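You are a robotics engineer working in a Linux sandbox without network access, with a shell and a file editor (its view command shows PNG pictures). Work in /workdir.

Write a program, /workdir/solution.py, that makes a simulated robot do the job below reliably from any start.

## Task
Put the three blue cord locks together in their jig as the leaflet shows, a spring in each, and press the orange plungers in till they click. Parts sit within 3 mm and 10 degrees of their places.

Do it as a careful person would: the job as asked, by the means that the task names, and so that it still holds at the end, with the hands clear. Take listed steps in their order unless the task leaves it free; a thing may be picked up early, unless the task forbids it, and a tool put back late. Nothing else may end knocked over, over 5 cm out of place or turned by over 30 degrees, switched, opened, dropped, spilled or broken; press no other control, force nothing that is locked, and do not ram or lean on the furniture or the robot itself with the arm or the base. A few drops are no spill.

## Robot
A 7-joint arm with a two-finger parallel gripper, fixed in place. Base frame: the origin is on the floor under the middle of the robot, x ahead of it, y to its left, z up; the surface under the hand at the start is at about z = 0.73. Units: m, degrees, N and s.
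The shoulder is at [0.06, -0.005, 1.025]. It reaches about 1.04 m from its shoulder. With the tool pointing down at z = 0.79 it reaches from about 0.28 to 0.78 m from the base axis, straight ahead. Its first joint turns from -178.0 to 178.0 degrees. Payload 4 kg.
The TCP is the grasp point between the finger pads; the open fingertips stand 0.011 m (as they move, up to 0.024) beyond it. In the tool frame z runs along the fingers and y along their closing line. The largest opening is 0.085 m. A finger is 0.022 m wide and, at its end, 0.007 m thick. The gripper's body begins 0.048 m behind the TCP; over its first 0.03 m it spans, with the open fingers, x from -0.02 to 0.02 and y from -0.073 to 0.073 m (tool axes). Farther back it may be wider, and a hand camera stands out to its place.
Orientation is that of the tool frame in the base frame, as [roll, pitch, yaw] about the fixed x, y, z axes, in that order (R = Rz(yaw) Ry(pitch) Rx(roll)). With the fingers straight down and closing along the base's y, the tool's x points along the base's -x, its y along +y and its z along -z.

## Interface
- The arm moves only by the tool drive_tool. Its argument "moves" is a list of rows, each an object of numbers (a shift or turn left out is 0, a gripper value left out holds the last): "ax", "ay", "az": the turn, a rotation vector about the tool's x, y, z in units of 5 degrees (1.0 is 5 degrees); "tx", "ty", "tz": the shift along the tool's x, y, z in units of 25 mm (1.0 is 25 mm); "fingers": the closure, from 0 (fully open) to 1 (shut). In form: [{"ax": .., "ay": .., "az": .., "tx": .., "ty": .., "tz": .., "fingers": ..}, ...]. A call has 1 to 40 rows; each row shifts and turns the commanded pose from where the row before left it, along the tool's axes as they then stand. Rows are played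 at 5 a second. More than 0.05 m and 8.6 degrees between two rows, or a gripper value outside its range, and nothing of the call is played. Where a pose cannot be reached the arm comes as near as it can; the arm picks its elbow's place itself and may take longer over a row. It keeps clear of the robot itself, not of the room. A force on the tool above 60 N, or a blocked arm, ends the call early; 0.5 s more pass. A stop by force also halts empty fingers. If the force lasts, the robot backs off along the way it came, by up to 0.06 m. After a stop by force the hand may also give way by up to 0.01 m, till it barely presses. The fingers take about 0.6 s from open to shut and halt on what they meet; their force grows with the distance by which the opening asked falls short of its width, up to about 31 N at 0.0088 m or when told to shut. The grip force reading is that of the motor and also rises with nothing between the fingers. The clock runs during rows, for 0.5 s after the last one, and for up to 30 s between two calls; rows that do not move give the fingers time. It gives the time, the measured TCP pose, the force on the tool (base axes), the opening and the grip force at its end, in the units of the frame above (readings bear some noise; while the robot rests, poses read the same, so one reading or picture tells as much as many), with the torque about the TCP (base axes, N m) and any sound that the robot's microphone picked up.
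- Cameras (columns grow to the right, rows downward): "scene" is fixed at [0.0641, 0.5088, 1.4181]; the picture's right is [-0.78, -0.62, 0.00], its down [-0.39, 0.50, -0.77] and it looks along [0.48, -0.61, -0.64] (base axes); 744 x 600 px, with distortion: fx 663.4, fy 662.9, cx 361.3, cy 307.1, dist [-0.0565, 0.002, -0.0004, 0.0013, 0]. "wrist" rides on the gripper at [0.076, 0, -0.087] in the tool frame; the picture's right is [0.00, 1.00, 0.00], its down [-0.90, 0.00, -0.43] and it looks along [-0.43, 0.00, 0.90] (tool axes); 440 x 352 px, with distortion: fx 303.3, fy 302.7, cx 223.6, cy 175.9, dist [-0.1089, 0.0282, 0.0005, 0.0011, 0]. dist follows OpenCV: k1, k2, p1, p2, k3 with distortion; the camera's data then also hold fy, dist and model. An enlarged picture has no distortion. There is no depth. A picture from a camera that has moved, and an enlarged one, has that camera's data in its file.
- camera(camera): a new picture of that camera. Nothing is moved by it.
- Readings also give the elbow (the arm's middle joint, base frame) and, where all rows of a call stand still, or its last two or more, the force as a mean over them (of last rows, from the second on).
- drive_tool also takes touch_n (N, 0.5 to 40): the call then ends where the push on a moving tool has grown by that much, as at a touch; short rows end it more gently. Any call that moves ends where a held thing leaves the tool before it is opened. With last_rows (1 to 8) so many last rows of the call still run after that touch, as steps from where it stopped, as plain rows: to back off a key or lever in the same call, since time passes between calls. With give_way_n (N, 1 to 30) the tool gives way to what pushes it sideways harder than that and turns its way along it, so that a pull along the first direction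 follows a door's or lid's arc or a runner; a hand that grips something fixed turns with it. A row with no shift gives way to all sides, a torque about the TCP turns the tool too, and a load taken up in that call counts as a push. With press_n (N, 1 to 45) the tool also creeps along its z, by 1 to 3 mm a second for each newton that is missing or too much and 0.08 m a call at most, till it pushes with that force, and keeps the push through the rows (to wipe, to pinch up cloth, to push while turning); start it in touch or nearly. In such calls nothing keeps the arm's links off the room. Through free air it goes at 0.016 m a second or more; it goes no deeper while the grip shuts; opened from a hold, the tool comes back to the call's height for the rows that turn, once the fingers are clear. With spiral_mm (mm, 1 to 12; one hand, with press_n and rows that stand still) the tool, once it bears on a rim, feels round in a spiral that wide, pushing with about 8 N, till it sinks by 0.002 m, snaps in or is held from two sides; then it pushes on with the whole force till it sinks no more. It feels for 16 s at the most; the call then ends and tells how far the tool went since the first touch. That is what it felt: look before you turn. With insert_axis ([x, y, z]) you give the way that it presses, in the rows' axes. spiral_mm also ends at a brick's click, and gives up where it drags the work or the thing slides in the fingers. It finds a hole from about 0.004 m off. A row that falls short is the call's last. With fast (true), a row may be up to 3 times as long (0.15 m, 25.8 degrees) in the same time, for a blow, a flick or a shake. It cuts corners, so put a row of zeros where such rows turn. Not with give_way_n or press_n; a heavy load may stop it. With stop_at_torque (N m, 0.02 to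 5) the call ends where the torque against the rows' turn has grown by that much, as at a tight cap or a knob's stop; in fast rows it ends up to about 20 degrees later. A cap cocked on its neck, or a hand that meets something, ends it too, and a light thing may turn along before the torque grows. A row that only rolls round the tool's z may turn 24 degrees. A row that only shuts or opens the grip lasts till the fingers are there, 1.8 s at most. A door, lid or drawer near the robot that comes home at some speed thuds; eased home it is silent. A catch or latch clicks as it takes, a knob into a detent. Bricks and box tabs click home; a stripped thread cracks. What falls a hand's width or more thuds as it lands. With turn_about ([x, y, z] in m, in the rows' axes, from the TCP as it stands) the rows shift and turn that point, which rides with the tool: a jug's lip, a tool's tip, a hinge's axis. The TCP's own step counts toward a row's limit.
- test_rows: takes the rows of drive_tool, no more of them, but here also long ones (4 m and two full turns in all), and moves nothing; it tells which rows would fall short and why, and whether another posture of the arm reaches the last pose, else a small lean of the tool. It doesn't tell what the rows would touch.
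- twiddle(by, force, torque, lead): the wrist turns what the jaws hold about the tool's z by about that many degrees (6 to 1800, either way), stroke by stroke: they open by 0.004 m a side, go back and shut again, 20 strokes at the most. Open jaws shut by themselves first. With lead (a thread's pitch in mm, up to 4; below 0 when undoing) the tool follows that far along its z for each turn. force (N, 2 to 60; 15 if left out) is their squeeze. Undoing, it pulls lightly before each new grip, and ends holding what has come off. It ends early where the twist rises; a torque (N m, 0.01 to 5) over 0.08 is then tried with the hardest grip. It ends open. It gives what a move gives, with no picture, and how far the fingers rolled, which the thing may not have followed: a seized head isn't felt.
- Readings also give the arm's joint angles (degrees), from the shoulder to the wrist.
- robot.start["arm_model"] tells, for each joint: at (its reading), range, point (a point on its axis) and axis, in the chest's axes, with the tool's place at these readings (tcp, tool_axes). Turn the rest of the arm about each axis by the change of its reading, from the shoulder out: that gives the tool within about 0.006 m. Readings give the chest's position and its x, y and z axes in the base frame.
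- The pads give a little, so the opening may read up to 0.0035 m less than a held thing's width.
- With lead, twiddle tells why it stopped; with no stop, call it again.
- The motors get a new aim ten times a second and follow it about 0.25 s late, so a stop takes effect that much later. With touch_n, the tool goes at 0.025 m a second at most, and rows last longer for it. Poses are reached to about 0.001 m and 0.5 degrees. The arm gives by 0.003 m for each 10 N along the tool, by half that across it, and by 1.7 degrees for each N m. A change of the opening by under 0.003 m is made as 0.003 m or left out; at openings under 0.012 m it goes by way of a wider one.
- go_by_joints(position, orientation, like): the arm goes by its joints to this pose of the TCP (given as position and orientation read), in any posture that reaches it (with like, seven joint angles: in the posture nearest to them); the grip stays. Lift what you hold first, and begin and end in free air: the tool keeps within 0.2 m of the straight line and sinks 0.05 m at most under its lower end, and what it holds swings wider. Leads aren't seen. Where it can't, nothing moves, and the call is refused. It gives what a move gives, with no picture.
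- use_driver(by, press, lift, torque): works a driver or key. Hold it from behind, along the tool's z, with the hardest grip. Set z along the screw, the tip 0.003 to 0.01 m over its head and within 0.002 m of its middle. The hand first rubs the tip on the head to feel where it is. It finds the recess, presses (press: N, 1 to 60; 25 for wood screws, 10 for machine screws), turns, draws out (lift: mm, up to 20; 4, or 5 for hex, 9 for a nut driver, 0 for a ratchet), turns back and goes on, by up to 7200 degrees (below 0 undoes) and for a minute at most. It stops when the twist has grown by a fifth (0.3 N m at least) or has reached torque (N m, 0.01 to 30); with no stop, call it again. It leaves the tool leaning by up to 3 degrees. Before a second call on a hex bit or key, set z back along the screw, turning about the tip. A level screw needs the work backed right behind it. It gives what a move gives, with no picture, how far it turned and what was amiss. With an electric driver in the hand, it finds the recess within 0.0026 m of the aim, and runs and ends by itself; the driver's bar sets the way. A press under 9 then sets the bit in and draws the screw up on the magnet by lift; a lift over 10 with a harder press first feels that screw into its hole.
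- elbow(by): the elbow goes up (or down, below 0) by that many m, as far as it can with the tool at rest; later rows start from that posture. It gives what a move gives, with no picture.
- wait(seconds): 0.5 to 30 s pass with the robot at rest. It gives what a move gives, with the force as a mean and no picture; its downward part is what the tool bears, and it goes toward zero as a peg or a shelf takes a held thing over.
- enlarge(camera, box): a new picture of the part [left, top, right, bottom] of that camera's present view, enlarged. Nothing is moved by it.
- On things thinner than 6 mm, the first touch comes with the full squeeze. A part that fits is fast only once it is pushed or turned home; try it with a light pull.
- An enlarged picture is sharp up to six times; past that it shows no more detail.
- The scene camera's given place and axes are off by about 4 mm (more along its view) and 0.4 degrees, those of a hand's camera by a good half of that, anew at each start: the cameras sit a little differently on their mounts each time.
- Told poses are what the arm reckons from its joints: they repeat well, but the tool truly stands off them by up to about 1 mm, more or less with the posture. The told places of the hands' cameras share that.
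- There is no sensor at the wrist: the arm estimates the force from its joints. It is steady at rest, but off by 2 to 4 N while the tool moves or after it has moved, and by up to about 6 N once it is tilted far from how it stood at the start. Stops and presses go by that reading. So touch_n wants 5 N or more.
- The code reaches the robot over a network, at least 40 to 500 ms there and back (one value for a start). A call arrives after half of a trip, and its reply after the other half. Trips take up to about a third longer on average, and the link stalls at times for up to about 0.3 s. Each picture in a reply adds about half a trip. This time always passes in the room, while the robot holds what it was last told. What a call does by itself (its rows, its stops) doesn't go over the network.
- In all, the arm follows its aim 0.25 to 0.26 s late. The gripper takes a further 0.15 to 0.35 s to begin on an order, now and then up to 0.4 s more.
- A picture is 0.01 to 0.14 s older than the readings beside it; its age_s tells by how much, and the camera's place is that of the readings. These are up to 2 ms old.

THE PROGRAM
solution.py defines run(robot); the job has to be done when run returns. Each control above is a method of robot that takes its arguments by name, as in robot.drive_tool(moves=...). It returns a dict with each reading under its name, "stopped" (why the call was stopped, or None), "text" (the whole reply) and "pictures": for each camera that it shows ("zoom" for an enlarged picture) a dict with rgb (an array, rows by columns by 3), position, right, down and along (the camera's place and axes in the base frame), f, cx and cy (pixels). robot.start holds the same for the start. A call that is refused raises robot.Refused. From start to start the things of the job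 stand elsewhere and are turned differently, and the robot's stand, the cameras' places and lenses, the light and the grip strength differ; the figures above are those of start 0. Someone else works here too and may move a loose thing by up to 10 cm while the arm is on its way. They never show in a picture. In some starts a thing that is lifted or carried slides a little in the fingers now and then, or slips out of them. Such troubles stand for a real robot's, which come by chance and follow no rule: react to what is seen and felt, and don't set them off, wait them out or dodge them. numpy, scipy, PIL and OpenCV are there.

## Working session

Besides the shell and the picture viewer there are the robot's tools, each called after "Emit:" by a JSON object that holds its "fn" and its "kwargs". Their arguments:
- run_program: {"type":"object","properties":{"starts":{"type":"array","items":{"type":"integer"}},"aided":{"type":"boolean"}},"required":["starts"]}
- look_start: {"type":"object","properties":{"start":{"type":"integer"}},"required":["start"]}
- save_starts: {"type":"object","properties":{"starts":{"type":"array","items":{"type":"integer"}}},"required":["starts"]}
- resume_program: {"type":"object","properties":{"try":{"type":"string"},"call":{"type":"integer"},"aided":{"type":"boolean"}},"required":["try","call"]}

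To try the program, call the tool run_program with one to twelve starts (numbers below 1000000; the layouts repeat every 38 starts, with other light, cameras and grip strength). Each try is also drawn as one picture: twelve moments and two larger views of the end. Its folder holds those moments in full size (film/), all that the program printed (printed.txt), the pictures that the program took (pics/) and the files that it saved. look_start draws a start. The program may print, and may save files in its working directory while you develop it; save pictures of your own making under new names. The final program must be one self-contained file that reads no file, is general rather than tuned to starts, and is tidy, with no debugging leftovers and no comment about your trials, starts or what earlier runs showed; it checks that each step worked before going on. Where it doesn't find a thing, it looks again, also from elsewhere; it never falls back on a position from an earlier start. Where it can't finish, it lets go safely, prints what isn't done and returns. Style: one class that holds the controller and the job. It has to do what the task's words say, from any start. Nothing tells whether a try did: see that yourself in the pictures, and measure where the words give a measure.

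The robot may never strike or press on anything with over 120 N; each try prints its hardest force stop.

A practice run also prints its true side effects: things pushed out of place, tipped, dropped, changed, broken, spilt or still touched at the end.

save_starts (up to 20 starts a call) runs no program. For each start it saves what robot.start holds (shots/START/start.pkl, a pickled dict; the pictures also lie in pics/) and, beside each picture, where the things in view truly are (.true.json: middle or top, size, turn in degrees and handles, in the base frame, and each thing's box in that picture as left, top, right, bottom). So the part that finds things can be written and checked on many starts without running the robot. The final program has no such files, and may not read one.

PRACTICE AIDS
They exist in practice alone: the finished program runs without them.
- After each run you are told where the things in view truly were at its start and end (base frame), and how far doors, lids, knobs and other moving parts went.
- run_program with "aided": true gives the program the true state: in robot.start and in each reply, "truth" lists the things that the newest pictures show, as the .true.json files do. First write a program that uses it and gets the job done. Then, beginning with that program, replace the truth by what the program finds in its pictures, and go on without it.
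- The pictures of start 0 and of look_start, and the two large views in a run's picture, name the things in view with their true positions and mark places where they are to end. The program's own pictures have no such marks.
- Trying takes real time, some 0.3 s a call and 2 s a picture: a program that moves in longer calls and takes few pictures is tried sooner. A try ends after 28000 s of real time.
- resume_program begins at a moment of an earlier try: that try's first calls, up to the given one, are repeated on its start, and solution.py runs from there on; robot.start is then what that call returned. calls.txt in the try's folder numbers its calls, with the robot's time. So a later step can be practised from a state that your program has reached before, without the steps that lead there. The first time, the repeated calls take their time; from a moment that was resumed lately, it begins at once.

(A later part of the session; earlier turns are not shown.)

```bash
cd /workdir && cat src/a_base.py src/b_vision.py
```

```text
"""Puts three barrel cord locks together in their jig: barrels, then springs, then plungers.

Lengths are in mm and angles in degrees, in the robot's base frame. A pose is a 4 x 4 matrix.
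A part's own frame has its origin under the middle of its foot, z along its axis and x along
the wide side of its oval section.
"""
import re
from collections import Counter
from functools import lru_cache
from itertools import product
from types import SimpleNamespace as Record

import cv2
import numpy as np
from scipy.optimize import least_squares
from scipy.spatial.transform import Rotation

X, Y, Z = np.eye(3)

# The work.
TABLE = 730.0
PLATE = TABLE + 8.0
SOCKET_PITCH = 53.7
SOCKET_DEPTH = 12.0
KINDS = ("barrel", "spring", "plunger")
HEIGHT = {"barrel": 36.0, "spring": 16.0, "plunger": 32.0}
SEAT = {"barrel": PLATE, "spring": PLATE + 3.0, "plunger": PLATE + 19.5}
RIM = PLATE + HEIGHT["barrel"]
LEAFLET_WIDTH, LEAFLET_HEIGHT, LEAFLET_SLOPE = 420.0, 265.0, np.tan(np.radians(60))

# The robot.
SHOULDER = np.array([60.0, -5.0, 1025.0])
UPPER_ARM, FOREARM, WRIST_TO_TCP = 420.8, 314.3, 309.5
WRIST_REACH = 733.0
FINGERTIP = 24.0
FULL_OPENING = 85.0

# Maps of the table have cells of 1 mm, with x along their rows.
MAP_CORNER, MAP_SHAPE = np.array([100.0, -700.0]), (1400, 1100)


# ---------------------------------------------------------------------------------------------
# Geometry
# ---------------------------------------------------------------------------------------------

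def wrap(angle, period=360.0):
    return (angle + period / 2) % period - period / 2


def heading(vector):
    return np.degrees(np.arctan2(vector[1], vector[0]))


def unit(vector):
    return vector / max(np.linalg.norm(vector), 1e-9)


def turn(vector):
    """Rotation matrix of a rotation vector."""
    return cv2.Rodrigues(np.radians(np.asarray(vector, float)))[0]


def pose_of(position=(0, 0, 0), axes=np.eye(3)):
    pose = np.eye(4)
    pose[:3, :3], pose[:3, 3] = axes, position
    return pose


def shifted(pose, shift):
    return pose_of(pose[:3, 3] + shift, pose[:3, :3])


def carried(pose, points):
    return np.asarray(points, float) @ pose[:3, :3].T + pose[:3, 3]


def tool_axes(yaw, tilt=0.0):
    """Yaw is the heading of the camera's side; a positive tilt swings the fingertips that way."""
    return turn(yaw * Z) @ np.diag([1.0, -1.0, -1.0]) @ turn(tilt * Y)


def yaw_and_tilt(pose):
    return heading(pose[:3, 1]) + 90, np.degrees(np.arctan2(pose[2, 0], -pose[2, 2]))


def oval(a, b, z, power=2.8):
    angle = np.arange(64) * np.pi / 32
    c, s = np.cos(angle), np.sin(angle)
    radius = (np.abs(c / a) ** power + np.abs(s / b) ** power) ** (-1 / power)
    return np.c_[radius * c, radius * s, np.full(64, float(z))]


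def loft(*sections):
    return np.vstack([oval(*section) for section in sections])


def box(x, y, z, step=1e3):
    """Points on the faces of a box, at most `step` apart."""
    ticks = [np.linspace(*span, int(np.ceil(abs(span[1] - span[0]) / step)) + 1) for span in (x, y, z)]
    grid = np.array(list(product(*ticks)))
    return grid[((grid == grid.min(0)) | (grid == grid.max(0))).any(1)]


def coil(phase):
    """Centre line of a spring's wire: six turns, the outer two closed."""
    turns = np.linspace(0, 6, 145)
    angle = np.radians(360 * turns + phase)
    return np.c_[5.45 * np.cos(angle), 5.45 * np.sin(angle), np.interp(turns, [0, 1, 5, 6], [0.5, 1.6, 14.4, 15.5])]


# Each thing as a list of convex solids.
SOLIDS = {
    "barrel": [loft((12.2, 8.8, 0), (12.7, 9.3, 0.5), (12.7, 9.3, 35.5), (12.2, 8.8, 36))],
    "spring": [loft((6, 6, 0, 2), (6, 6, 16, 2))],
    "plunger": [loft((8.5, 5.2, 0), (10, 6.7, 1.8), (10, 6.7, 22.6)),
                loft((12.9, 9.4, 22), (12.9, 9.4, 29.5), (11.3, 7.8, 31.6), (2, 1.4, 32))],
    "socket": [loft((17.15, 13.7, 0), (17.15, 13.7, SOCKET_DEPTH))],
    "seated barrel": [loft((12.7, 9.3, 11), (12.7, 9.3, 35.5), (12.2, 8.8, 36))],
}
SOLIDS["seated plunger"] = SOLIDS["plunger"][1:]
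POINTS = {kind: np.vstack(solids) for kind, solids in SOLIDS.items()}

# The ways in which a part can rest: the turn from upright, and after what yaw it looks the same.
RESTS = {
    "barrel": [(0 * X, 180), (90 * X, 180), (90 * Y, 180)],
    "spring": [(0 * X, 1), (90 * X, 180)],
    "plunger": [(0 * X, 180), (180 * X, 180), (82 * X, 360), (82 * Y, 360)],
}


def middle(kind, pose):
    return carried(pose, POINTS[kind][:, 2].max() / 2 * Z)


def resting(kind, axes, xy, ground):
    """Pose of a part so turned, with its middle over `xy` and its lowest point on the ground."""
    foot = np.asarray(xy)[:2] - axes[:2, 2] * HEIGHT[kind] / 2
    return pose_of([*foot, ground - (POINTS[kind] @ axes[2]).min()], axes)


def end_for_end(kind, pose):
    return pose @ pose_of(HEIGHT[kind] * Z, turn(180 * X))


# ---------------------------------------------------------------------------------------------
# Pictures
# ---------------------------------------------------------------------------------------------

# The least score of a fit that counts as having seen the thing.
SURE = {"barrel": 0.58, "spring": 0.63, "plunger": 0.52, "socket": 0.6}


def view_of(picture):
    """An undistorted picture as a view: its pixels, its camera's pose and its lens matrix."""
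    u, _, vt = np.linalg.svd(np.array([picture["right"], picture["down"], picture["along"]]).T)
    lens = np.array([[picture["f"], 0, picture["cx"]], [0, picture["f"], picture["cy"]], [0, 0, 1.0]])
    camera = pose_of(1000 * np.asarray(picture["position"]), u @ vt)
    return Record(rgb=np.asarray(picture["rgb"], np.float32), camera=camera, lens=lens)


def project(view, points):
    rays = (points - view.camera[:3, 3]) @ view.camera[:3, :3] @ view.lens.T
    return rays[..., :2] / np.maximum(rays[..., 2:], 1.0)


def on_level(view, pixel, z):
    """Where the ray through a pixel meets a level plane."""
    ray = view.camera[:3, :3] @ np.linalg.solve(view.lens, [*pixel, 1.0])
    return view.camera[:3, 3] + ray * (z - view.camera[2, 3]) / ray[2]


def scale_at(view, point):
    """Pixels per mm."""
    return view.lens[0, 0] / ((point - view.camera[:3, 3]) @ view.camera[:3, 2])


def in_picture(view, pixels, border=0):
    return ((pixels >= border) & (pixels < np.array(view.rgb.shape[1::-1]) - border)).all(-1)


def rescaled(view, point, scale):
    """The view resampled to so many pixels per mm at a point."""
    factor = scale / scale_at(view, point)
    rgb = cv2.resize(view.rgb, None, fx=factor, fy=factor,
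                     interpolation=cv2.INTER_AREA if factor < 1 else cv2.INTER_CUBIC)
    resize = np.array([[factor, 0, (factor - 1) / 2], [0, factor, (factor - 1) / 2], [0, 0, 1]])
    return Record(rgb=rgb, camera=view.camera, lens=resize @ view.lens)


def from_above(view, image, z):
    """An image of the view laid on the level z of the map; NaN where it doesn't reach."""
    plane = np.c_[X, Y, np.array([*MAP_CORNER, z]) - view.camera[:3, 3]]
    return cv2.warpPerspective(image.astype(np.float32), view.lens @ view.camera[:3, :3].T @ plane, MAP_SHAPE[::-1],
                               flags=cv2.INTER_LINEAR | cv2.WARP_INVERSE_MAP, borderValue=np.nan)


def sample(image, pixels):
    pixels = np.asarray(pixels, np.float32).reshape(len(pixels), -1, 2)
    return cv2.remap(image, pixels, None, cv2.INTER_LINEAR, borderValue=np.nan)


def blur(image, sigma):
    return cv2.GaussianBlur(image, (0, 0), sigma)


def gradient(image):
    return np.dstack([cv2.Sobel(image, cv2.CV_32F, 1, 0), cv2.Sobel(image, cv2.CV_32F, 0, 1)])


def grown(mask, radius):
    disc = cv2.getStructuringElement(cv2.MORPH_ELLIPSE, (2 * int(radius) + 1,) * 2)
    return cv2.dilate(mask.astype(np.uint8), disc) > 0


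def filled(shape, outlines):
    """Mask of the convex hulls of some sets of pixels."""
    mask = np.zeros(shape[:2], np.uint8)
    for pixels in outlines:
        cv2.fillConvexPoly(mask, cv2.convexHull(np.round(8 * pixels).astype(np.int32)), 1, shift=3)
    return mask > 0


def silhouette(view, solids):
    return filled(view.rgb.shape, [project(view, points) for points in solids])


def placed(kind, pose):
    return [carried(pose, points) for points in SOLIDS[kind]]


def peaks(score, radius, least):
    """Local maxima as (value, column, row), the highest first."""
    highest = cv2.dilate(score, np.ones((2 * radius + 1,) * 2, np.uint8))
    rows, columns = np.nonzero((score >= highest) & (score > least))
    return sorted(zip(score[rows, columns], columns, rows), reverse=True)


def tints(view):
    """Log ratios of red and of green to blue, with the light's own cast taken off."""
    logs = np.log(blur(view.rgb, 0.8) + 10)
    ratios = logs[..., :2] - logs[..., 2:]
    plain = (np.abs(ratios) < 0.4).all(-1) & (view.rgb.max(-1) < 250)
    return np.moveaxis(ratios - (np.median(ratios[plain], axis=0) if plain.any() else 0), -1, 0)


def colour_mask(view, kind):
    """Pixels of the colour of a barrel or of a plunger, whose top sunlight can bleach to cream."""
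    if kind == "socket":
        return view.rgb.mean(2) < np.percentile(view.rgb, 25)
    red, green = tints(view)
    if kind.endswith("barrel"):
        return (red < -0.3) & (green < -0.15)
    orange = (red > 0.85) & (green > 0.2 * red) & (green < 0.75 * red)
    return orange | (view.rgb[..., 0] > 243) & (view.rgb[..., 2] < 205) & (red > 0.1)


def contrasts(view, kind):
    """Images that are high on that kind of thing and low around it: in plain light, in glare and in shade."""
    weights = {"barrel": [-0.5, -0.5, 1], "plunger": [1, 0, -0.75], "socket": [-0.33, -0.33, -0.33]}
    images = [view.rgb @ np.float32(weights[kind.split()[-1]])]
    if kind.endswith("plunger"):
        red, green, blue = cv2.split(view.rgb)
        images += [1.5 * np.maximum(green, 225), 30 * np.log((red + 15) / (blue + 15))]
    return [blur(image, 1.0) for image in images]


def outline(view, kind, pose, hidden):
    """Points along a thing's visible outline (in its own frame), with their normals in the picture."""
    points, normals = [], []
    solids = [project(view, solid) for solid in placed(kind, pose)]
    for i, (solid, pixels) in enumerate(zip(SOLIDS[kind], solids)):
        a = cv2.convexHull(pixels.astype(np.float32), returnPoints=False).ravel()
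        b = np.roll(a, -1)
        edges = pixels[b] - pixels[a]
        lengths = np.linalg.norm(edges, axis=1) + 1e-9
        ends = np.cumsum(lengths)
        along = (np.arange(120) + 0.5) / 120 * ends[-1]
        k = np.searchsorted(ends, along)
        t = ((ends[k] - along) / lengths[k])[:, None]
        spots = pixels[a[k]] * t + pixels[b[k]] * (1 - t)
        normal = edges[k][:, ::-1] * [1, -1] / lengths[k, None]
        normal *= np.sign(((spots - pixels.mean(0)) * normal).sum(1))[:, None]
        covered = hidden | filled(hidden.shape, solids[:i] + solids[i + 1:])
        free = sample(covered.astype(np.float32), spots + 2 * normal)[:, 0] == 0
        points.append((solid[a[k]] * t + solid[b[k]] * (1 - t))[free])
        normals.append(normal[free])
    return np.vstack(points), np.vstack(normals)


def edge_offsets(images, pixels, normals, reach):
    """How far out along each normal one of the images falls most steeply, and how steeply."""
    steps = np.arange(-reach - 1.5, reach + 1.6, 0.5)
    profiles = np.array([sample(image, pixels[:, None] + steps[:, None] * normals[:, None]) for image in images])
    fall = np.nan_to_num(profiles[..., :-2] - profiles[..., 2:]).max(0)
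    best = fall[:, 1:-1].argmax(1) + 1
    before, top, after = (fall[np.arange(len(fall)), best + i] for i in (-1, 0, 1))
    fine = np.clip((before - after) / 2 / np.minimum(before - 2 * top + after, -1e-6), -1, 1)
    return steps[best + 1] + fine / 2, top


def fit_outline(view, kind, guess, slack, axes=np.eye(3), hidden=None, reach=3.0):
    """Refines a pose by the thing's outline.

    `slack` tells how far the guess may be off: three shifts along `axes` and three turns about them.
    The fit's score is the share of the outline that lies on an edge; what lies in glare counts half.
    """
    images = contrasts(view, kind)
    hidden = np.zeros(images[0].shape, bool) if hidden is None else hidden
    glare = np.float32(~grown(view.rgb[..., 1] < 245, 3))
    pivot = carried(guess, POINTS[kind].mean(0))
    scale, slack = scale_at(view, pivot), np.array([*slack, 0.15])

    def pose_at(state):
        rotation = turn(axes @ state[3:6])
        return pose_of(pivot + axes @ state[:3] - rotation @ pivot, rotation) @ guess

    state, score = np.zeros(7), 0.0
    for width in reach * np.array([1, 1, 0.7, 0.5, 0.3, 0.2, 0.2]):
        pose = pose_at(state)
        points, normals = outline(view, kind, pose, hidden)
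        if len(points) < 25:
            return Record(pose=guess, score=0.0)
        pixels = project(view, carried(pose, points))
        offsets, steepness = edge_offsets(images, pixels, normals, max(width, 0.8) * scale)
        misses = offsets / scale - state[6]
        trust = np.clip(steepness / max(0.3 * np.percentile(steepness, 75), 1.5), 0, 1) ** 2
        slopes = [((project(view, carried(pose_at(state + 0.01 * step), points)) - pixels) * normals).sum(1)
                  for step in np.eye(7)[:6]]
        slopes = np.c_[np.array(slopes).T * 100 / scale, np.ones(len(points))]
        change = np.zeros(7)
        for _ in range(5):
            spread = max(width / 4, 0.15)
            weights = trust / (spread ** 2 + (misses - slopes @ change) ** 2) / 6
            change = np.linalg.solve(slopes.T * weights @ slopes + np.diag(slack ** -2),
                                     slopes.T * weights @ misses - state / slack ** 2)
        state = state + change
        on_edge = trust * np.exp(-((misses - slopes @ change) / 0.45) ** 2)
        score = float(np.mean(np.fmax(on_edge, 0.5 * sample(glare, pixels)[:, 0])))
    return Record(pose=pose_at(state), score=score)


def slide_template(view, image, kind, guess, draw, reach, method=cv2.TM_CCORR):
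    """Slides the drawing of a part over the image; the best pose on the guess's level and its score."""
    centre = middle(kind, guess)
    scale, pixels = scale_at(view, centre), project(view, carried(guess, POINTS[kind]))
    border = (1.0 if kind == "spring" else 3.0) * scale
    low, high = np.floor(pixels.min(0) - border).astype(int), np.ceil(pixels.max(0) + border).astype(int)
    start = np.maximum(low - int(reach * scale), 0)
    stop = np.maximum(high + int(reach * scale), 0)
    window = image[start[1]:stop[1], start[0]:stop[0]]
    if (np.array(window.shape[1::-1]) < high - low).any():
        return Record(pose=guess, score=0.0)
    template = draw(lambda points: project(view, carried(guess, points)) - low, (high - low)[::-1])
    _, score, _, corner = cv2.minMaxLoc(cv2.matchTemplate(window, template, method))
    found = on_level(view, project(view, centre) + start + corner - low, centre[2])
    return Record(pose=shifted(guess, found - centre), score=score)


def match_shape(view, kind, guesses, reach):
    """Each guess moved to where its silhouette best fits the edges and the colour, the best first."""
    def draw(to_pixels, shape):
        inside = filled(shape, [to_pixels(solid) for solid in SOLIDS[kind]]).astype(np.float32)
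        rim = gradient(blur(inside, 0.8))
        return np.dstack([0.7 * rim / np.linalg.norm(rim, axis=2).sum(), 0.3 * inside / inside.sum()])

    view = rescaled(view, middle(kind, guesses[0]), 2.0)
    edges, *others = [gradient(image) for image in contrasts(view, kind)]
    for other in others:
        edges = np.where((other ** 2).sum(2, keepdims=True) > (edges ** 2).sum(2, keepdims=True), other, edges)
    edges /= np.linalg.norm(edges, axis=2, keepdims=True) + 15
    image = np.dstack([edges, colour_mask(view, kind).astype(np.float32)])
    return sorted((slide_template(view, image, kind, guess, draw, reach) for guess in guesses),
                  key=lambda fit: -fit.score)


COIL_SCALE = 4.0  # pixels per mm at which springs are matched


def grain(grey):
    """Direction and clarity of the fine lines in an image, whether they are bright or dark."""
    gx, gy = cv2.split(gradient(blur(grey, 0.2 * COIL_SCALE) - blur(grey, 0.6 * COIL_SCALE)))
    tensor = blur(np.dstack([gx * gx - gy * gy, 2 * gx * gy, gx * gx + gy * gy]), 0.4 * COIL_SCALE)
    return tensor[..., :2] / (tensor[..., 2] + 0.1 * cv2.blur(tensor[..., 2], (25, 25)) + 400)[..., None]


def match_coil(view, guesses, reach, hidden=None):
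    """Each guess moved to where the drawn wire of a spring best matches the picture, the best first."""
    def draw(to_pixels, shape):
        canvas = np.zeros(2 * np.array(shape), np.uint8)
        line = np.round((2 * to_pixels(wire) + 0.5) * 16).astype(np.int32)
        cv2.polylines(canvas, [line], False, 255, int(1.4 * COIL_SCALE), cv2.LINE_AA, 4)
        return grain(cv2.resize(canvas, None, fx=0.5, fy=0.5, interpolation=cv2.INTER_AREA).astype(np.float32))

    wire = coil(0)
    view = rescaled(view, middle("spring", guesses[0]), COIL_SCALE)
    image = grain(view.rgb.mean(2))
    if hidden is not None:
        image[cv2.resize(hidden.astype(np.uint8), image.shape[1::-1]) > 0] = 0
    image += 1e-3
    fits = [slide_template(view, image, "spring", guess, draw, reach, cv2.TM_CCORR_NORMED) for guess in guesses]
    return sorted(fits, key=lambda fit: -fit.score)


def spun(pose, step):
    """A spring's pose turned round its own axis in steps."""
    return [pose @ pose_of(axes=turn(angle * Z)) for angle in range(0, 360, step)]


def tipped(kind, pose, rotation):
    """A pose turned about the part's middle by a rotation vector in the base frame."""
    centre = middle(kind, pose)
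    return pose_of(centre - turn(rotation) @ centre, turn(rotation)) @ pose


def find_shape(view, kind, guesses, reach, slack, axes=np.eye(3), hidden=None):
    """The best of some guesses, moved by up to `reach` and then refined by the outline."""
    rough = match_shape(view, kind, guesses, reach)[0]
    fit = fit_outline(view, kind, rough.pose, slack, axes, hidden)
    return Record(pose=fit.pose, score=(fit.score + rough.score) / 2)


def find_coil(view, guesses, reach, tips, hidden=None):
    """The best of some guesses for a spring, moved by up to `reach` and then tried with small turns."""
    fit = match_coil(view, [pose for guess in guesses for pose in spun(guess, 90)], reach, hidden)[0]
    fit = match_coil(view, spun(fit.pose, 30), 3, hidden)[0]
    for tip in tips:
        poses = [tipped("spring", fit.pose, step * tip) for step in (-3, -2, -1, 1, 2, 3)]
        best = match_coil(view, [pose @ pose_of(axes=turn(spin * Z)) for pose in poses for spin in (-20, 0, 20)],
                          3, hidden)[0]
        fit = best if best.score > fit.score + 0.015 else fit
    return fit


def find_resting(view, kind, xy, ground, reach, hidden=None):
    """The pose of a part that rests on the ground within `reach` of `xy`, however it stands or lies."""
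    fits = []
    for tip, period in RESTS[kind]:
        guesses = [resting(kind, turn(yaw * Z) @ turn(tip), xy, ground) for yaw in range(0, period, 15)]
        if kind == "spring":
            fits.append(find_coil(view, guesses, reach, [3 * Z] if tip.any() else [], hidden))
        else:
            fits.append(find_shape(view, kind, guesses, reach, [3, 3, 0.3, 0.3, 0.3, 15], hidden=hidden))
    best = max(fits, key=lambda fit: fit.score + 0.04 * (fit is fits[0]))
    if kind != "spring" and best.score < 0.8:
        leaning = [find_shape(view, kind, [fit.pose], 3, [3, 3, 3, 20, 20, 20], hidden=hidden) for fit in fits]
        best = max([best, *leaning], key=lambda fit: fit.score + 0.08 * (fit is best))
    if kind == "barrel" and not mouth_first(view, best.pose):
        best.pose = end_for_end(kind, best.pose)
    inside = silhouette(view, placed(kind, best.pose))
    if hidden is not None and (inside & hidden).sum() > 0.35 * inside.sum():
        best.score = 0.0
    if kind == "plunger" and best.score < 0.76 and not holds_orange(view, inside):
        best.score = 0.0
    return best


def colour_covered(view, kind, pose):
    """The pixels of a part's colour in its silhouette, less the others there."""
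    return (2 * colour_mask(view, kind)[silhouette(view, placed(kind, pose))] - 1).sum()


def holds_orange(view, inside):
    """Whether a part of a view has the strong colour of a plunger, which wood and sunlight lack."""
    return inside.any() and np.percentile(tints(view)[0][inside], 97) > 0.7


def mouth_first(view, pose):
    """Whether the z of a barrel's pose points to its mouth, and not to its closed end."""
    blue = contrasts(view, "barrel")[0]

    def level(points):
        return np.median(np.nan_to_num(sample(blue, project(view, carried(pose, points)))))

    if pose[2, 2] > 0.7:
        return level(oval(5, 3, 36)) < 0.75 * level(oval(11.5, 8.2, 36))
    side = 9.3 * Y * np.sign((view.camera[:3, 3] - pose[:3, 3]) @ pose[:3, 1])
    disc = oval(2.5, 2.5, 0)[:, [0, 2, 1]] + side
    return level(disc + 26 * Z) < level(disc + 10 * Z)
```

```bash
cd /workdir && cat src/c_survey.py src/d_arm.py
```

```text
# ---------------------------------------------------------------------------------------------
# The table as a whole
# ---------------------------------------------------------------------------------------------

def cells(points):
    """Map coordinates (column, row) of points."""
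    return np.asarray(points)[..., :2] - MAP_CORNER


def map_value(table_map, points):
    column, row = np.moveaxis(np.clip(cells(points) + 0.5, 0, np.array(MAP_SHAPE[::-1]) - 1).astype(int), -1, 0)
    return table_map[row, column]


def mean_of(layers):
    """Mean of some maps over those that reach each cell; NaN where none does."""
    total, count = np.zeros(MAP_SHAPE, np.float32), np.zeros(MAP_SHAPE, np.float32)
    for layer in layers:
        total += np.nan_to_num(layer)
        count += np.isfinite(layer)
    return total / np.where(count > 0, count, np.nan)


def socket_pose(jig, index):
    return jig @ pose_of((index - 1) * SOCKET_PITCH * X)


def plate_solids(jig):
    return [carried(jig, box((-82, 82), (-27, 27), (-8, 0))), carried(jig, box((-105, 105), (-12, 12), (-8, -2)))]


def jig_solids(jig):
    return plate_solids(jig) + [placed("socket", socket_pose(jig, index))[0] for index in range(3)]


def jig_candidates(views):
    """Poses at which three dark rings stand in a row, the likeliest first."""
    radius = np.hypot(*np.mgrid[-22:23, -22:23])
    ring = blur(((radius > 10.5) & (radius < 16.5)).astype(np.float32), 1.5)
    score = np.zeros(MAP_SHAPE, np.float32)
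    for view in views:
        dark = from_above(view, -np.log(view.rgb.mean(2) + 20), PLATE + 8)
        unseen, dark = grown(np.isnan(dark), 18), np.nan_to_num(dark, nan=-5.0)
        spread = np.sqrt(np.abs(cv2.blur(dark ** 2, ring.shape) - cv2.blur(dark, ring.shape) ** 2) + 0.01)
        match = cv2.filter2D(dark, -1, ring - ring.mean()) / (ring.size * ring.std() * spread)
        score = np.maximum(score, np.where(unseen, 0, match))
    near = cv2.dilate(score, np.ones((7, 7), np.uint8))
    yaws = np.arange(0, 180, 2)
    arms = SOCKET_PITCH * np.c_[np.cos(np.radians(yaws)), np.sin(np.radians(yaws))]
    found = []
    for value, *cell in peaks(score, 12, 0.25)[:60]:
        ends = [np.nan_to_num(sample(image, cell + side * arms)[:, 0]) for image in (near, score) for side in (-1, 1)]
        worth = np.minimum(np.minimum(ends[0], ends[1]), value) + 0.1 * (ends[2] + ends[3])
        found.append((worth.max(), pose_of([*(MAP_CORNER + cell), PLATE], turn(yaws[worth.argmax()] * Z))))
    return [pose for worth, pose in sorted(found, key=lambda entry: -entry[0]) if worth > 0.25]


def find_leaflet(views, jig):
    """Pose of the middle of the leaflet's foot, a long dark-to-bright edge behind the jig; x points back."""
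    back = jig[:3, 1] * np.sign(jig[:3, 1] @ (jig[:3, 3] - SHOULDER))
    slopes = (gradient(blur(from_above(view, np.log(view.rgb.mean(2) + 20), TABLE), 1.5)) @ np.float32(back[:2])
              for view in views)
    rise = cv2.dilate(np.nan_to_num(mean_of(np.clip(slope / 0.3, -1, 1) for slope in slopes)), np.ones((3, 3)))
    across, along = np.meshgrid(np.arange(60.0, 300), np.arange(-500.0, 500), indexing="ij")
    best, foot = 0.35, None
    for yaw in np.arange(-30, 30.1, 0.5):
        frame = pose_of([*jig[:2, 3], TABLE], turn((heading(back) + yaw) * Z))
        strip = np.nan_to_num(sample(rise, cells(carried(frame, np.dstack([across, along, 0 * along])))))
        _, value, _, (column, row) = cv2.minMaxLoc(cv2.blur(strip, (int(LEAFLET_WIDTH), 1)))
        if value > best:
            best, foot = value, frame @ pose_of([across[row, column], along[row, column], 0])
    return foot


def leaflet_solid(foot):
    half, depth = LEAFLET_WIDTH / 2 + 12, LEAFLET_HEIGHT / LEAFLET_SLOPE
    profile = [(-4, 0), (depth - 4, LEAFLET_HEIGHT), (depth + 40, 0)]
    return carried(foot, [(x, y, z) for x, z in profile for y in (-half, half)])


def leaflet_heights(foot):
    """Height map of the leaflet and of the stores that stand beside it, farther back."""
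    columns, rows = np.meshgrid(np.arange(MAP_SHAPE[1]), np.arange(MAP_SHAPE[0]))
    x, y = np.moveaxis((np.dstack([columns, rows]) + MAP_CORNER - foot[:2, 3]) @ foot[:2, :2], -1, 0)
    foot_line = np.where(np.abs(y) < LEAFLET_WIDTH / 2 + 12, -4, 50)
    return (TABLE + np.clip((x - foot_line) * LEAFLET_SLOPE, 0, LEAFLET_HEIGHT) + 70 * (x > 90)).astype(np.float32)


def glints(view, hidden):
    """Map of fine detail that runs in more than one direction, as a spring's does."""
    hidden = ~(from_above(view, hidden, TABLE + 8) == 0)
    slope = np.nan_to_num(gradient(blur(from_above(view, np.log(view.rgb.mean(2) + 30), TABLE + 8), 0.7)))
    gx, gy = cv2.split(slope * ~hidden[..., None])
    xx, yy, xy = cv2.split(blur(np.dstack([gx * gx, gy * gy, gx * gy]), 4))
    return np.where(hidden, np.nan, np.sqrt(np.abs((xx + yy) / 2 - np.hypot((xx - yy) / 2, xy))))


def read_table(views, jig):
    """What wide views show: where they saw the table, its bare and its cluttered places, and possible parts."""
    layers = {name: [] for name in ("tint", "glint", "barrel", "plunger")}
    for view in views:
        red, green = tints(view)
        colours = {kind: grown(~grown(~colour_mask(view, kind), 1), 1) for kind in ("barrel", "plunger")}
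        images = {"tint": np.clip(np.maximum(red, green - np.minimum(red, 0)), 0, 0.5), **colours}
        for name, image in images.items():
            layers[name].append((view, np.where(view.hidden, np.nan, image)))
        scale = scale_at(view, on_level(view, np.array(view.hidden.shape[::-1]) / 2, TABLE))
        busy = grown(view.hidden | colours["barrel"] | colours["plunger"], 4 * scale)
        layers["glint"].append((view, busy | grown(silhouette(view, jig_solids(jig)), 3 * scale)))

    tint = mean_of(from_above(view, image, TABLE + 12) for view, image in layers["tint"])
    glint = np.nan_to_num(np.exp(mean_of(np.log(glints(view, busy) + 0.01) for view, busy in layers["glint"])))
    tinted = ~grown(~grown(tint > 0.2, 3), 3)
    clutter = grown(~grown(~tinted, 16), 24) & tinted
    scores = {"spring": glint}
    for kind in ("barrel", "plunger"):
        share = mean_of(from_above(view, image, TABLE + 22) for view, image in layers[kind])
        scores[kind] = blur(np.nan_to_num(share), 7)
    spots = [Record(kind=kind, xy=MAP_CORNER + cell, strength=value) for kind in KINDS
             for value, *cell in peaks(scores[kind], 10, 0.15 if kind == "spring" else 0.06)]
    return Record(seen=np.isfinite(tint), bare=(tint < 0.13) & (glint < 0.15), clutter=clutter, spots=spots)


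# ---------------------------------------------------------------------------------------------
# The arm and the hand
# ---------------------------------------------------------------------------------------------

def wrist_of(pose):
    return pose[:3, 3] - WRIST_TO_TCP * pose[:3, 2]


def bearing(point):
    """Heading of a point as seen from the shoulder."""
    return heading(np.asarray(point)[:2] - SHOULDER[:2])


def reachable(pose, spare=0.0):
    """Whether the arm gets to a pose with its elbow up and its joints clear of their stops."""
    arm = wrist_of(pose) - SHOULDER
    length = np.linalg.norm(arm)
    if not 290 + spare < length < WRIST_REACH - spare or np.hypot(*arm[:2]) < 200:
        return False
    droop = np.arccos((length ** 2 + FOREARM ** 2 - UPPER_ARM ** 2) / (2 * length * FOREARM))
    elbow_axis = unit(np.cross(Z, arm))
    forearm = turn(np.degrees(droop) * elbow_axis) @ arm / length
    hand_axis = unit(np.cross(forearm, pose[:3, 2]))
    twist, bend, roll = np.degrees(np.arccos(np.clip(
        [hand_axis @ elbow_axis, forearm @ pose[:3, 2], -hand_axis @ pose[:3, 1]], -1, 1)))
    return twist < 100 and 18 < bend < 112 and roll < 160 - spare


def within_reach(pose):
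    """The pose, drawn level toward the shoulder if the arm is too short for it."""
    x, y, z = wrist_of(pose) - SHOULDER
    excess = np.hypot(x, y) - np.sqrt(max((WRIST_REACH - 0.5) ** 2 - z ** 2, 0))
    return shifted(pose, -max(excess, 0) * unit(np.array([x, y, 0])))


def finger_boxes(inner, outer):
    """Boxes (x, y and z spans) of the fingers, as their faces move between two half openings."""
    one = [((-11, 11), (inner, outer + 7), (-14, FINGERTIP)), ((-11, 11), (outer, outer + 13.5), (-14, 18)),
           ((-14, 14), (outer, outer + 31), (-27, -11))]
    return one + [(x, (-y[1], -y[0]), z) for x, y, z in one]


@lru_cache(maxsize=None)
def hand_points(closed, opened):
    """Points on the hand in the tool's frame, for all openings between two."""
    body = [((-20, 20), (-45, 45), (-80, -25)), ((-14, 14), (-73, 73), (-85, -48)), ((-40, 40), (-40, 40), (-145, -85)),
            ((-55, -32), (-20, 20), (-120, -82)), ((40, 98), (-14, 14), (-116, -83)),
            ((-46, 78), (-47, 47), (-165, -141)), ((-46, 46), (-46, 46), (-350, -165))]
    return np.vstack([box(*spans, step=5) for spans in finger_boxes(closed / 2, opened / 2)]
                     + [box(*spans, step=24) for spans in body])


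def headroom(heights, pose, points):
    """How far a pose could sink before these points of the hand met the height map."""
    points = carried(pose, points)
    return (points[:, 2] - map_value(heights, points)).min()


def between(start, goal, step):
    """Poses on the straight way from one pose to another, without the first."""
    rotation = Rotation.from_matrix(goal[:3, :3] @ start[:3, :3].T).as_rotvec(degrees=True)
    shift = goal[:3, 3] - start[:3, 3]
    count = int(max(np.linalg.norm(shift) / step, np.linalg.norm(rotation) / 8)) + 1
    return [pose_of(start[:3, 3] + t * shift, turn(t * rotation) @ start[:3, :3])
            for t in np.arange(1, count + 1) / count]


def swing(start, start_yaw, goal):
    """Poses from one to another, with the wrist going straight and the hand turning within its stops."""
    (yaw, tilt), start_tilt = yaw_and_tilt(goal), yaw_and_tilt(start)[1]
    yaw = bearing(wrist_of(goal)) + wrap(yaw - bearing(wrist_of(goal)))
    dip = min(abs(yaw - start_yaw) / 120, 1)
    poses = []
    for t in np.linspace(0, 1, 2 + int(abs(yaw - start_yaw) / 5 + abs(tilt - start_tilt) / 4
                                       + np.linalg.norm(goal[:3, 3] - start[:3, 3]) / 22)):
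        lean = (start_tilt + t * (tilt - start_tilt)) * (1 - 0.7 * dip * np.sin(np.pi * t))
        axes = tool_axes(start_yaw + t * (yaw - start_yaw), lean)
        position = (1 - t) * wrist_of(start) + t * wrist_of(goal) + WRIST_TO_TCP * axes[:, 2]
        poses.append(pose_of([*position[:2], (1 - t) * start[2, 3] + t * goal[2, 3]], axes))
    return poses


# Where the pads take each part: a stretch of its axis, and how far the fingertips go down it.
GRIP_LINE = {"barrel": (8.0, 36.0), "spring": (0.0, 16.0), "plunger": (21.5, 30.5)}
GRIP_DEPTH = {"barrel": 12.0, "spring": 9.0, "plunger": 8.5}
PAD_MARKS = np.array([[0, 0, FINGERTIP], [15, 0, 0], [0, 15, 0]])  # points by which grasps are compared


def lean_of(axis, yaw):
    """The tilt at which a hand with that yaw points straight down a part's axis."""
    return np.degrees(np.arctan2(-axis @ turn(yaw * Z)[:, 0], axis[2]))


def closings(kind, pose):
    """The yaws with which the hand can close on a part, as (yaw, the part's width, whether on its flats)."""
    if kind != "spring":
        lines = [(pose[:3, 1], 19, True), (pose[:3, 0], 26, False)]
    elif abs(pose[2, 2]) > 0.97:
        lines = [(turn(yaw * Z)[:, 0], 12, True) for yaw in range(0, 180, 15)]
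    else:
        lines = [(unit(np.cross(Z, pose[:3, 2])), 12, True)]
    return [(heading(line) + side, width, flats) for line, width, flats in lines if abs(line[2]) < 0.5
            for side in (-90, 90)]


def next_leans(kind, lean):
    """The leans at which a part may be put down again, each with what that costs."""
    if abs(lean) < 25:
        return [(0.0, 0.0)]
    flat = np.sign(lean) * (82.0 if kind == "plunger" else 90.0)
    if abs(lean) > 135:
        return [(flat, 0.0), (-flat, 0.0), (np.sign(lean) * 180.0, 8.0)]
    return [(0.0, 0.0), (flat, 8.0)] + [(np.sign(lean) * 10.0, 0.3)] * (kind == "spring")


def grasps(kind, pose, heights, gap):
    """The ways to take a part with so much room beside each pad.

    A grasp is `direct` if the part can go from it into the jig; otherwise the part is to be put down
    with the lean `rest` and taken again.
    """
    ends = [pose, end_for_end(kind, pose)] if kind == "spring" else [pose]
    for part, (yaw, width, flats) in ((part, closing) for part in ends for closing in closings(kind, part)):
        lean, hand = lean_of(part[:3, 2], yaw), hand_points(width, width + 2 * gap)
        if kind == "spring" and abs(lean) > 110:
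            continue
        line = carried(part, np.linspace(*GRIP_LINE[kind], 29)[:, None] * Z)
        top = line[:, 2].max()
        centre = line[line[:, 2] > top - GRIP_DEPTH[kind]].mean(0)
        offsets = (0, -4, 4, -8, 8) if abs(lean) < 25 else range(-16, 17, 2)
        for tilt, offset in product(range(-45, 50, 5) if abs(lean) > 25 else range(-40, 50, 10), offsets):
            axes = tool_axes(yaw, tilt)
            tip = np.array([*centre[:2], top - GRIP_DEPTH[kind]]) + offset * turn(yaw * Z)[:, 0]
            tool = pose_of(tip - FINGERTIP * axes[:, 2], axes)
            tool[2, 3] -= min(headroom(heights, tool, hand) - 1.2, 0)
            x, _, z = carried(np.linalg.inv(tool), line).T
            hold = np.clip(np.minimum(11 - np.abs(x), FINGERTIP - z) / 2.5, 0, 1).mean() * np.ptp(GRIP_LINE[kind])
            if hold < 1.5 or not reachable(tool, 4) or not reachable(shifted(tool, 45 * Z), 4):
                continue
            for rest, cost in next_leans(kind, lean):
                change = wrap(rest - lean)
                down = -tool_axes(yaw, tilt + change)[2]
                body = carried(np.linalg.inv(tool) @ part, POINTS[kind])
                if abs(tilt + change) > 55 or (hand @ down).max() > (body @ down).max() - 1:
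                    continue
                direct = flats and tilt == 0 and abs(lean) < 5 and hold > 0.45 * GRIP_DEPTH[kind]
                cost += (5 * (not direct) + (not flats) + max(abs(tilt), abs(tilt + change)) / 40 + abs(offset) / 12
                         + 6 * max(0, 1 - hold / (0.85 * GRIP_DEPTH[kind])))
                yield Record(tool=tool, part=part, width=width, gap=gap, direct=direct, rest=rest, cost=cost)
```

```bash
cd /workdir && sed -n 1,400p src/e_job.py
```

```text
# ---------------------------------------------------------------------------------------------
# The job
# ---------------------------------------------------------------------------------------------

class CordLockJob:
    """The controller and the job. A step that fails raises RuntimeError and is tried anew."""

    def __init__(self, robot):
        self.robot = robot
        self.snaps = 0
        self.take_readings(robot.start)
        self.optics = robot.start["pictures"]["wrist"]
        self.told_camera = np.linalg.inv(self.tool) @ view_of(self.optics).camera
        self.mount = np.eye(4)  # the camera's true pose in its told one
        self.jig = self.leaflet = None
        self.fixed_heights = np.full(MAP_SHAPE, TABLE, np.float32)
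        self.clutter, self.bare = np.zeros(MAP_SHAPE, bool), np.zeros(MAP_SHAPE, bool)
        self.parts = []  # the loose parts
        self.duds = []  # spots that a close look found empty
        self.locks = [{}, {}, {}]  # for each socket, the poses of the parts in it
        self.clicked = set()
        self.held = None
        self.last_seen = []  # places from which a part has gone
        self.losses = []  # all such places since the last survey
        self.failed_grasps = []
        self.tries = Counter()

    # ----- Moving -----

    def take_readings(self, reply):
        axes = Rotation.from_euler("xyz", reply["orientation"], degrees=True).as_matrix()
        self.tool = pose_of(1000 * np.array(reply["position"]), axes)
        self.width = 1000 * reply["width"]
        self.force = np.array(reply["contact_force"])
        self.joints = reply["joint angles"]
        self.snaps += bool(re.search(r"heard:.*(snap|click)", reply["text"]))

    def play(self, rows, **options):
        """Plays rows until they end or one call is stopped; tells whether it was."""
        for first in range(0, len(rows), 40):
            reply = self.robot.drive_tool(moves=rows[first:first + 40], **options)
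            self.take_readings(reply)
            if self.held and self.width < self.held.width - 8:
                self.last_seen.append(Record(kind=self.held.kind, xy=self.held_pose()[:2, 3]))
                kind, self.held = self.held.kind, None
                raise RuntimeError(f"the {kind} left the fingers")
            if reply["stopped"]:
                return True
        return False

    def follow(self, poses, **options):
        rows = []
        for before, after in zip([self.tool, *poses], poses):
            step = np.linalg.inv(before) @ after
            rotation = Rotation.from_matrix(step[:3, :3]).as_rotvec(degrees=True)
            rows.append(dict(zip(("tx", "ty", "tz", "ax", "ay", "az"), map(float, [*step[:3, 3] / 25, *rotation / 5]))))
        return self.play(rows, **options)

    def straight(self, goal, step=20.0, **options):
        return self.follow(between(self.tool, goal, step), **options)

    def settle(self, goal, point=FINGERTIP * Z, within=0.3):
        """Brings a point of the tool's frame to where the goal has it."""
        for _ in range(4):
            miss = carried(goal, point) - carried(self.tool, point)
            if np.linalg.norm(miss) < within:
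                return
            self.straight(goal)
        if np.linalg.norm(carried(goal, point) - carried(self.tool, point)) > 2.5:
            raise RuntimeError("the hand can't get to its place")

    def rise(self, by):
        self.straight(within_reach(shifted(self.tool, by * Z)), step=12)

    def set_opening(self, width):
        closure = float(np.clip(1 - width / FULL_OPENING, 0, 1))
        if abs(self.width - width) > 2:
            self.play([{"fingers": closure}])

    def unwound_yaw(self):
        """The hand's yaw, counted so that its last joint has not passed a stop."""
        base = bearing(wrist_of(self.tool))
        return base + self.joints[6] + wrap(yaw_and_tilt(self.tool)[0] - base - self.joints[6])

    def turning_to(self, pose):
        base = bearing(wrist_of(pose))
        return abs(base + wrap(yaw_and_tilt(pose)[0] - base) - self.unwound_yaw())

    def held_pose(self):
        return self.tool @ self.held.grip

    def moving_points(self):
        opening = int(self.width) + 1
        points = hand_points(opening - 2, opening)
        return np.vstack([points, carried(self.held.grip, POINTS[self.held.kind][::4])]) if self.held else points

    def heights(self, spare, without=None):
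        """Height map of all that is known, grown sideways by `spare`."""
        heights = np.maximum(self.fixed_heights, np.where(self.clutter, np.float32(TABLE + 20), 0))
        things = [(part.kind, part.pose) for part in self.parts if part is not without]
        solids = [solid for kind, pose in things + [item for lock in self.locks for item in lock.items()]
                  for solid in placed(kind, pose)]
        for solid in solids + (jig_solids(self.jig) if self.jig is not None else []):
            np.maximum(heights, np.float32(solid[:, 2].max()), out=heights, where=filled(MAP_SHAPE, [cells(solid)]))
        return cv2.dilate(heights, cv2.getStructuringElement(cv2.MORPH_ELLIPSE, (2 * spare + 1,) * 2))

    def travel_heights(self):
        """As heights, with room to spare and as if a part stood everywhere."""
        return np.maximum(self.heights(10), TABLE + HEIGHT["barrel"]) + 10

    def travel(self, goal):
        """Goes to a pose: up as far as the way asks, across, and down."""
        heights, points = self.travel_heights(), self.moving_points()
        for failures in range(4):
            poses = swing(self.tool, self.unwound_yaw(), goal)
            needs = np.array([pose[2, 3] - headroom(heights, pose, points) for pose in poses])
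            level = max(needs[needs > [pose[2, 3] for pose in poses]], default=0)
            poses = [within_reach(shifted(pose, max(level - pose[2, 3], 0) * Z)) for pose in poses]
            way = between(self.tool, poses[0], 20) + [poses[0]] * 2 * bool(level > self.tool[2, 3] + 2)
            for pose in poses[1:] + [poses[-1]] * 2 * bool(level > goal[2, 3] + 2):
                way += between(way[-1], pose, 45)
            if self.follow(way + between(way[-1], goal, 15)):
                self.rise(25)
            elif np.abs(self.tool - goal)[:3, 3].max() < 5 and np.abs(self.tool - goal)[:3, :3].max() < 0.06:
                return
            elif failures == 1:
                self.unfold()
        raise RuntimeError("the hand can't get to its place")

    def unfold(self):
        """Takes the arm, high over the table, into its plain posture with the elbow up."""
        angle, roll = bearing(self.tool[:3, 3]), 90.0 * (np.sign(self.joints[6]) or 1)
        home = np.array([*SHOULDER[:2], TABLE + 330]) + 420 * turn(angle * Z)[:, 0]
        if self.tool[2, 3] < TABLE + 220:
            self.rise(60)
            self.straight(pose_of(home, self.tool[:3, :3]), step=35)
        self.take_readings(self.robot.go_by_joints(
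            position=(home / 1000).tolist(), orientation=[180.0, 0.0, float(wrap(angle + roll))],
            like=[float(angle), 20.0, 0.0, 85.0, 0.0, 75.0, float(roll)]))

    # ----- Looking -----

    def enlarge(self, window):
        """A view of part of the wrist camera's picture, with what the hand hides in it."""
        view = view_of(self.robot.enlarge(camera="wrist", box=[int(edge) for edge in window])["pictures"]["zoom"])
        view.told, view.camera = view.camera, view.camera @ self.mount
        half = self.width / 2
        fingers = [carried(self.tool, box(*spans)) for spans in finger_boxes(half, half)]
        held = placed(self.held.kind, self.held_pose()) if self.held else []
        scale = scale_at(view, self.tool[:3, 3])
        view.fingers = grown(silhouette(view, fingers), 0.5 * scale)
        view.hidden = grown(silhouette(view, fingers + held), 1.5 * scale)
        return view

    def pixel_of(self, point):
        """Where a point is in the wrist camera's own picture, and the pixels per mm there."""
        x, y, z = carried(np.linalg.inv(self.tool @ self.told_camera @ self.mount), point)
        ray, (k1, k2) = np.array([x, y]) / max(z, 1), self.optics["dist"][:2]
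        stretch = 1 + k1 * (ray @ ray) + k2 * (ray @ ray) ** 2
        return self.optics["f"] * stretch * ray + [self.optics["cx"], self.optics["cy"]], self.optics["f"] / max(z, 1)

    def zoom(self, point, size):
        """A close view, `size` high, of a point."""
        pixel, scale = self.pixel_of(point)
        whole = np.array(self.optics["rgb"].shape[1::-1])
        span = whole * np.clip(size * scale / whole[1], 0.125, 1)
        corner = np.clip(pixel - span / 2, 0, whole - span)
        return self.enlarge([*corner, *(corner + span)])

    def wide_view(self, window=(0, 0, 440, 352)):
        view = self.enlarge(window)
        self.hide_known(view)
        return view

    def hide_known(self, view):
        solids = [solid for lock in self.locks for kind, pose in lock.items() for solid in placed(kind, pose)]
        solids += [leaflet_solid(self.leaflet)] if self.leaflet is not None else []
        view.hidden = view.hidden | grown(silhouette(view, solids), 3)

    def vantage(self, point, distance, yaw, slant):
        """The tool's pose for a view of a point, `slant` off the vertical, clear of the fingers."""
        above = float(np.clip(25 - slant, 0, 14))
        ray = turn(above * Y) @ self.told_camera[:3, 2]
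        axes = tool_axes(yaw, np.degrees(np.arctan2(-ray[0], ray[2])) - slant)
        return pose_of(point - axes @ (self.told_camera[:3, 3] + distance * ray), axes)

    def look_at(self, point, distance, slants=(24, -22), yaws=()):
        """Takes the camera to the handiest place from which it sees a point, with one of the yaws if it can."""
        heights, points = self.travel_heights(), self.moving_points()
        others = [self.unwound_yaw(), *(bearing(point) + np.arange(-150, 151, 15))]
        options = []
        for (i, yaw), (j, slant), extra in product(enumerate([*yaws, *others]), enumerate(slants), (0, 40, 90)):
            pose = self.vantage(point, distance + extra, yaw, slant)
            if reachable(pose, 3) and headroom(heights, pose, points) > 0:
                options.append((self.turning_to(pose) + 500 * (i >= len(yaws)) + 150 * j + 2 * extra, pose))
        if not options:
            raise RuntimeError("the camera can't get a view")
        self.travel(min(options, key=lambda option: option[0])[1])

    def survey(self, shift=0.0):
        """Wide views from an arc of stations over the table."""
        side = np.sign(wrap(self.unwound_yaw() - bearing(self.tool[:3, 3]))) or 1
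        stations = np.linspace(-36, 36, 5) if not shift else np.linspace(-45, 45, 6)
        views = []
        for angle in stations[::1 if bearing(self.tool[:3, 3]) < 0 else -1]:
            axes = tool_axes(angle + 90 * side, 15)
            camera = np.array([*SHOULDER[:2], TABLE + 420]) + (550 + shift) * turn(angle * Z)[:, 0]
            self.travel(pose_of(camera - axes @ self.told_camera[:3, 3], axes))
            views += [self.wide_view((left, 0, left + 275, 220)) for left in (0, 165)]
        return views

    def find_socket(self, pose, reach):
        view = self.zoom(middle("socket", pose), 44 + 2 * reach)
        fit = find_shape(view, "socket", [pose], reach, [3, 3, 0.5, 0.3, 0.3, 3], hidden=view.hidden)
        fit.view = view
        return fit

    def find_jig(self):
        """Finds the jig and the leaflet behind it; returns the survey's views."""
        self.unfold()
        for shift in (0, -40, 30):
            views = self.survey(shift)
            for jig in jig_candidates(views)[:4]:
                self.leaflet = find_leaflet(views, jig)
                if self.leaflet is None:
                    continue
                self.fixed_heights = leaflet_heights(self.leaflet)
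                if self.calibrate(jig):
                    for view in views:
                        view.camera = view.told @ self.mount
                        self.hide_known(view)
                    return views
            self.leaflet = None
        raise RuntimeError("the jig was not found")

    def calibrate(self, jig):
        """Measures the jig's pose and the camera's mount together, from views on several sides."""
        along = heading(jig[:3, 0])
        along += 180 * round((self.unwound_yaw() - along) / 180)
        quarter = -90 * np.sign(along - bearing(jig[:3, 3]))
        sights = []
        for quarters, distance, slant in ((0, 330, 5), (0, 190, 24), (1, 200, -10), (2, 190, 24), (2, 330, 5)):
            try:
                self.look_at(jig[:3, 3], distance, [slant, -22], [along + quarters * quarter])
            except RuntimeError:
                continue
            for index in range(3):
                fit = self.find_socket(socket_pose(jig, index), 10)
                if fit.score > SURE["socket"]:
                    sights.append((index, fit.view, middle("socket", fit.pose)))
            if len(sights) < 2:
                return False
        if len(sights) < 5:
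            return False

        def poses(state):
            return pose_of(state[:3], turn(state[3:6])), jig @ pose_of([*state[6:8], 0], turn(state[8] * Z))

        def misses(state):
            mount, moved = poses(state)
            errors = []
            for index, view, centre in sights:
                tried = Record(camera=view.told @ mount, lens=view.lens)
                error = project(tried, middle("socket", socket_pose(moved, index))) - project(view, centre)
                errors += list(error / scale_at(view, centre) / 0.5)
            return np.r_[errors, state[:3] / 1.5, state[3:6] / 0.2]

        self.mount, self.jig = poses(least_squares(misses, np.zeros(9), loss="soft_l1").x)
        return True

    # ----- Keeping track of the loose parts -----

    def ground_at(self, xy):
        tops = [solid[:, 2].max() for solid in plate_solids(self.jig)
                if map_value(grown(filled(MAP_SHAPE, [cells(solid)]), 2), xy)]
        return max(tops, default=TABLE)

    def known_at(self, kind, xy, within=14):
        return next((part for part in self.parts
                     if part.kind == kind and np.linalg.norm(middle(kind, part.pose)[:2] - xy[:2]) < within), None)

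    def missing(self, kind):
        return 3 - sum(kind in lock for lock in self.locks) - sum(part.kind == kind for part in self.parts)

    def forget(self, part):
        self.parts = [other for other in self.parts if other is not part]

    def examine(self, kind, xy, reach, view=None):
        """A close look for a part near a place; its pose, or None."""
        ground = self.ground_at(xy)
        if view is None:
            view = self.zoom(np.array([*xy[:2], ground + HEIGHT[kind] / 2]), 2 * reach + HEIGHT[kind] + 16)
        fit = find_resting(view, kind, xy, ground, reach, view.hidden)
        centre = middle(kind, fit.pose)
        if fit.score > SURE[kind] - 0.08 and self.ground_at(centre) != ground:
            level = self.ground_at(centre)
            centre = on_level(view, project(view, centre), centre[2] + level - ground)
            fit = find_resting(view, kind, centre, level, 3, view.hidden)
        in_lock = any(lock and np.linalg.norm(centre[:2] - socket_pose(self.jig, index)[:2, 3]) < 7
                      and centre[2] < RIM for index, lock in enumerate(self.locks))
        return fit.pose if fit.score > SURE[kind] and not in_lock else None

    def enter(self, kind, pose):
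        """Notes a loose part, unless that sight has already misled twice."""
        centre = middle(kind, pose)
        self.forget(self.known_at(kind, centre, 10))
        if sum(loss.kind == kind and np.linalg.norm(loss.xy - centre[:2]) < 5 for loss in self.losses) < 2:
            self.parts.append(Record(kind=kind, pose=pose))

    def check_spot(self, spot, from_here=False):
        point = np.array([*spot.xy, TABLE + HEIGHT[spot.kind] / 2])
        if not from_here:
            try:
                self.look_at(point, 230)
            except RuntimeError:
                return
        pose = self.examine(spot.kind, spot.xy, 14)
        if pose is None:
            self.duds.append(spot)
        else:
            self.enter(spot.kind, pose)

    def is_new(self, spot):
        tried = any(dud.kind == spot.kind and np.linalg.norm(dud.xy - spot.xy) < 8 for dud in self.duds)
        return not tried and not self.known_at(spot.kind, spot.xy, 18)

    def read_views(self, views):
        """Brings the maps up to date and returns the spots that may be parts, the likeliest first."""
        table = read_table(views, self.jig)
        self.clutter = np.where(table.seen, table.clutter | self.clutter & grown(~table.seen, 30), self.clutter)
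        self.bare = np.where(table.seen, table.bare, self.bare)

        def promise(spot):
            surroundings = spot.xy + oval(35, 35, 0, 2)[:, :2]
            distance = np.linalg.norm(spot.xy - self.jig[:2, 3])
            openness = 0.3 + map_value(self.bare, surroundings).mean()
            return spot.strength * openness / (1 + 2 * map_value(cluttered, spot.xy)) / (1 + (distance / 350) ** 4)

        cluttered = ~grown(~self.clutter, 4)
        return sorted(table.spots, key=promise, reverse=True)

    def gather(self, spots, patience):
        """Looks closely at spots until all parts are known or so many looks were in vain."""
        for kind in KINDS:
            limit = len(self.duds) + patience
            for spot in spots:
                if spot.kind == kind and self.missing(kind) > 0 and len(self.duds) < limit and self.is_new(spot):
                    self.check_spot(spot)

    def scan_jig(self):
        """Looks for springs on and beside the jig, where wide views don't show them."""
        along = heading(self.jig[:3, 0])
        for offset in (-87, -29, 29, 87):
            if self.missing("spring") <= 0:
                return
            point = carried(self.jig, [offset, 0, 8])
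            self.look_at(point, 240, yaws=[along + turn_by for turn_by in range(0, 360, 90)])
            view = self.zoom(point, 105)
            for _ in range(3):
                pose = self.examine("spring", point, 42, view)
                if pose is None:
                    break
                self.enter("spring", pose)
                view.hidden = view.hidden | grown(silhouette(view, placed("spring", pose)), 4)

    def take_stock(self, views, patience):
        """Finds the loose parts in a survey's views."""
        spots = self.read_views(views)
        self.gather(spots, 2)
        self.scan_jig()
        self.gather(spots, patience)

    def look_round(self, xy, radius):
        """Notes what has come to stand near a place since it was last seen."""
        spots = [spot for spot in self.read_views([self.wide_view()])
                 if spot.strength > 0.25 and np.linalg.norm(spot.xy - xy[:2]) < radius]
        for spot in [spot for spot in spots if self.is_new(spot)][:3]:
            self.check_spot(spot, from_here=True)

    def search_near(self, gone):
        """Looks for a part around the place from which it has gone."""
        self.set_opening(FULL_OPENING)
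        self.duds = []
        self.look_at(np.array([*gone.xy, TABLE]), 380, slants=(8, -10, -25))
        self.gather(self.read_views([self.wide_view()]), 3)
        if gone.kind == "spring" and np.linalg.norm(gone.xy - self.jig[:2, 3]) < 220:
            self.scan_jig()

    # ----- Picking up and putting down -----

    def plan_grasp(self, part):
        """The best way to take a part, or None."""
        options = []
        for spare, gap, penalty in ((7, 8, 0), (4, 6, 1), (2, 4, 2), (1, 3, 3.5)):
            if any(option.cost < penalty for option in options):
                break
            for grasp in grasps(part.kind, part.pose, self.heights(spare, without=part), gap):
                grasp.cost += penalty + self.turning_to(grasp.tool) / 300
                grasp.cost += abs(wrap(yaw_and_tilt(grasp.tool)[0] - bearing(grasp.tool[:3, 3]))) / 400
```

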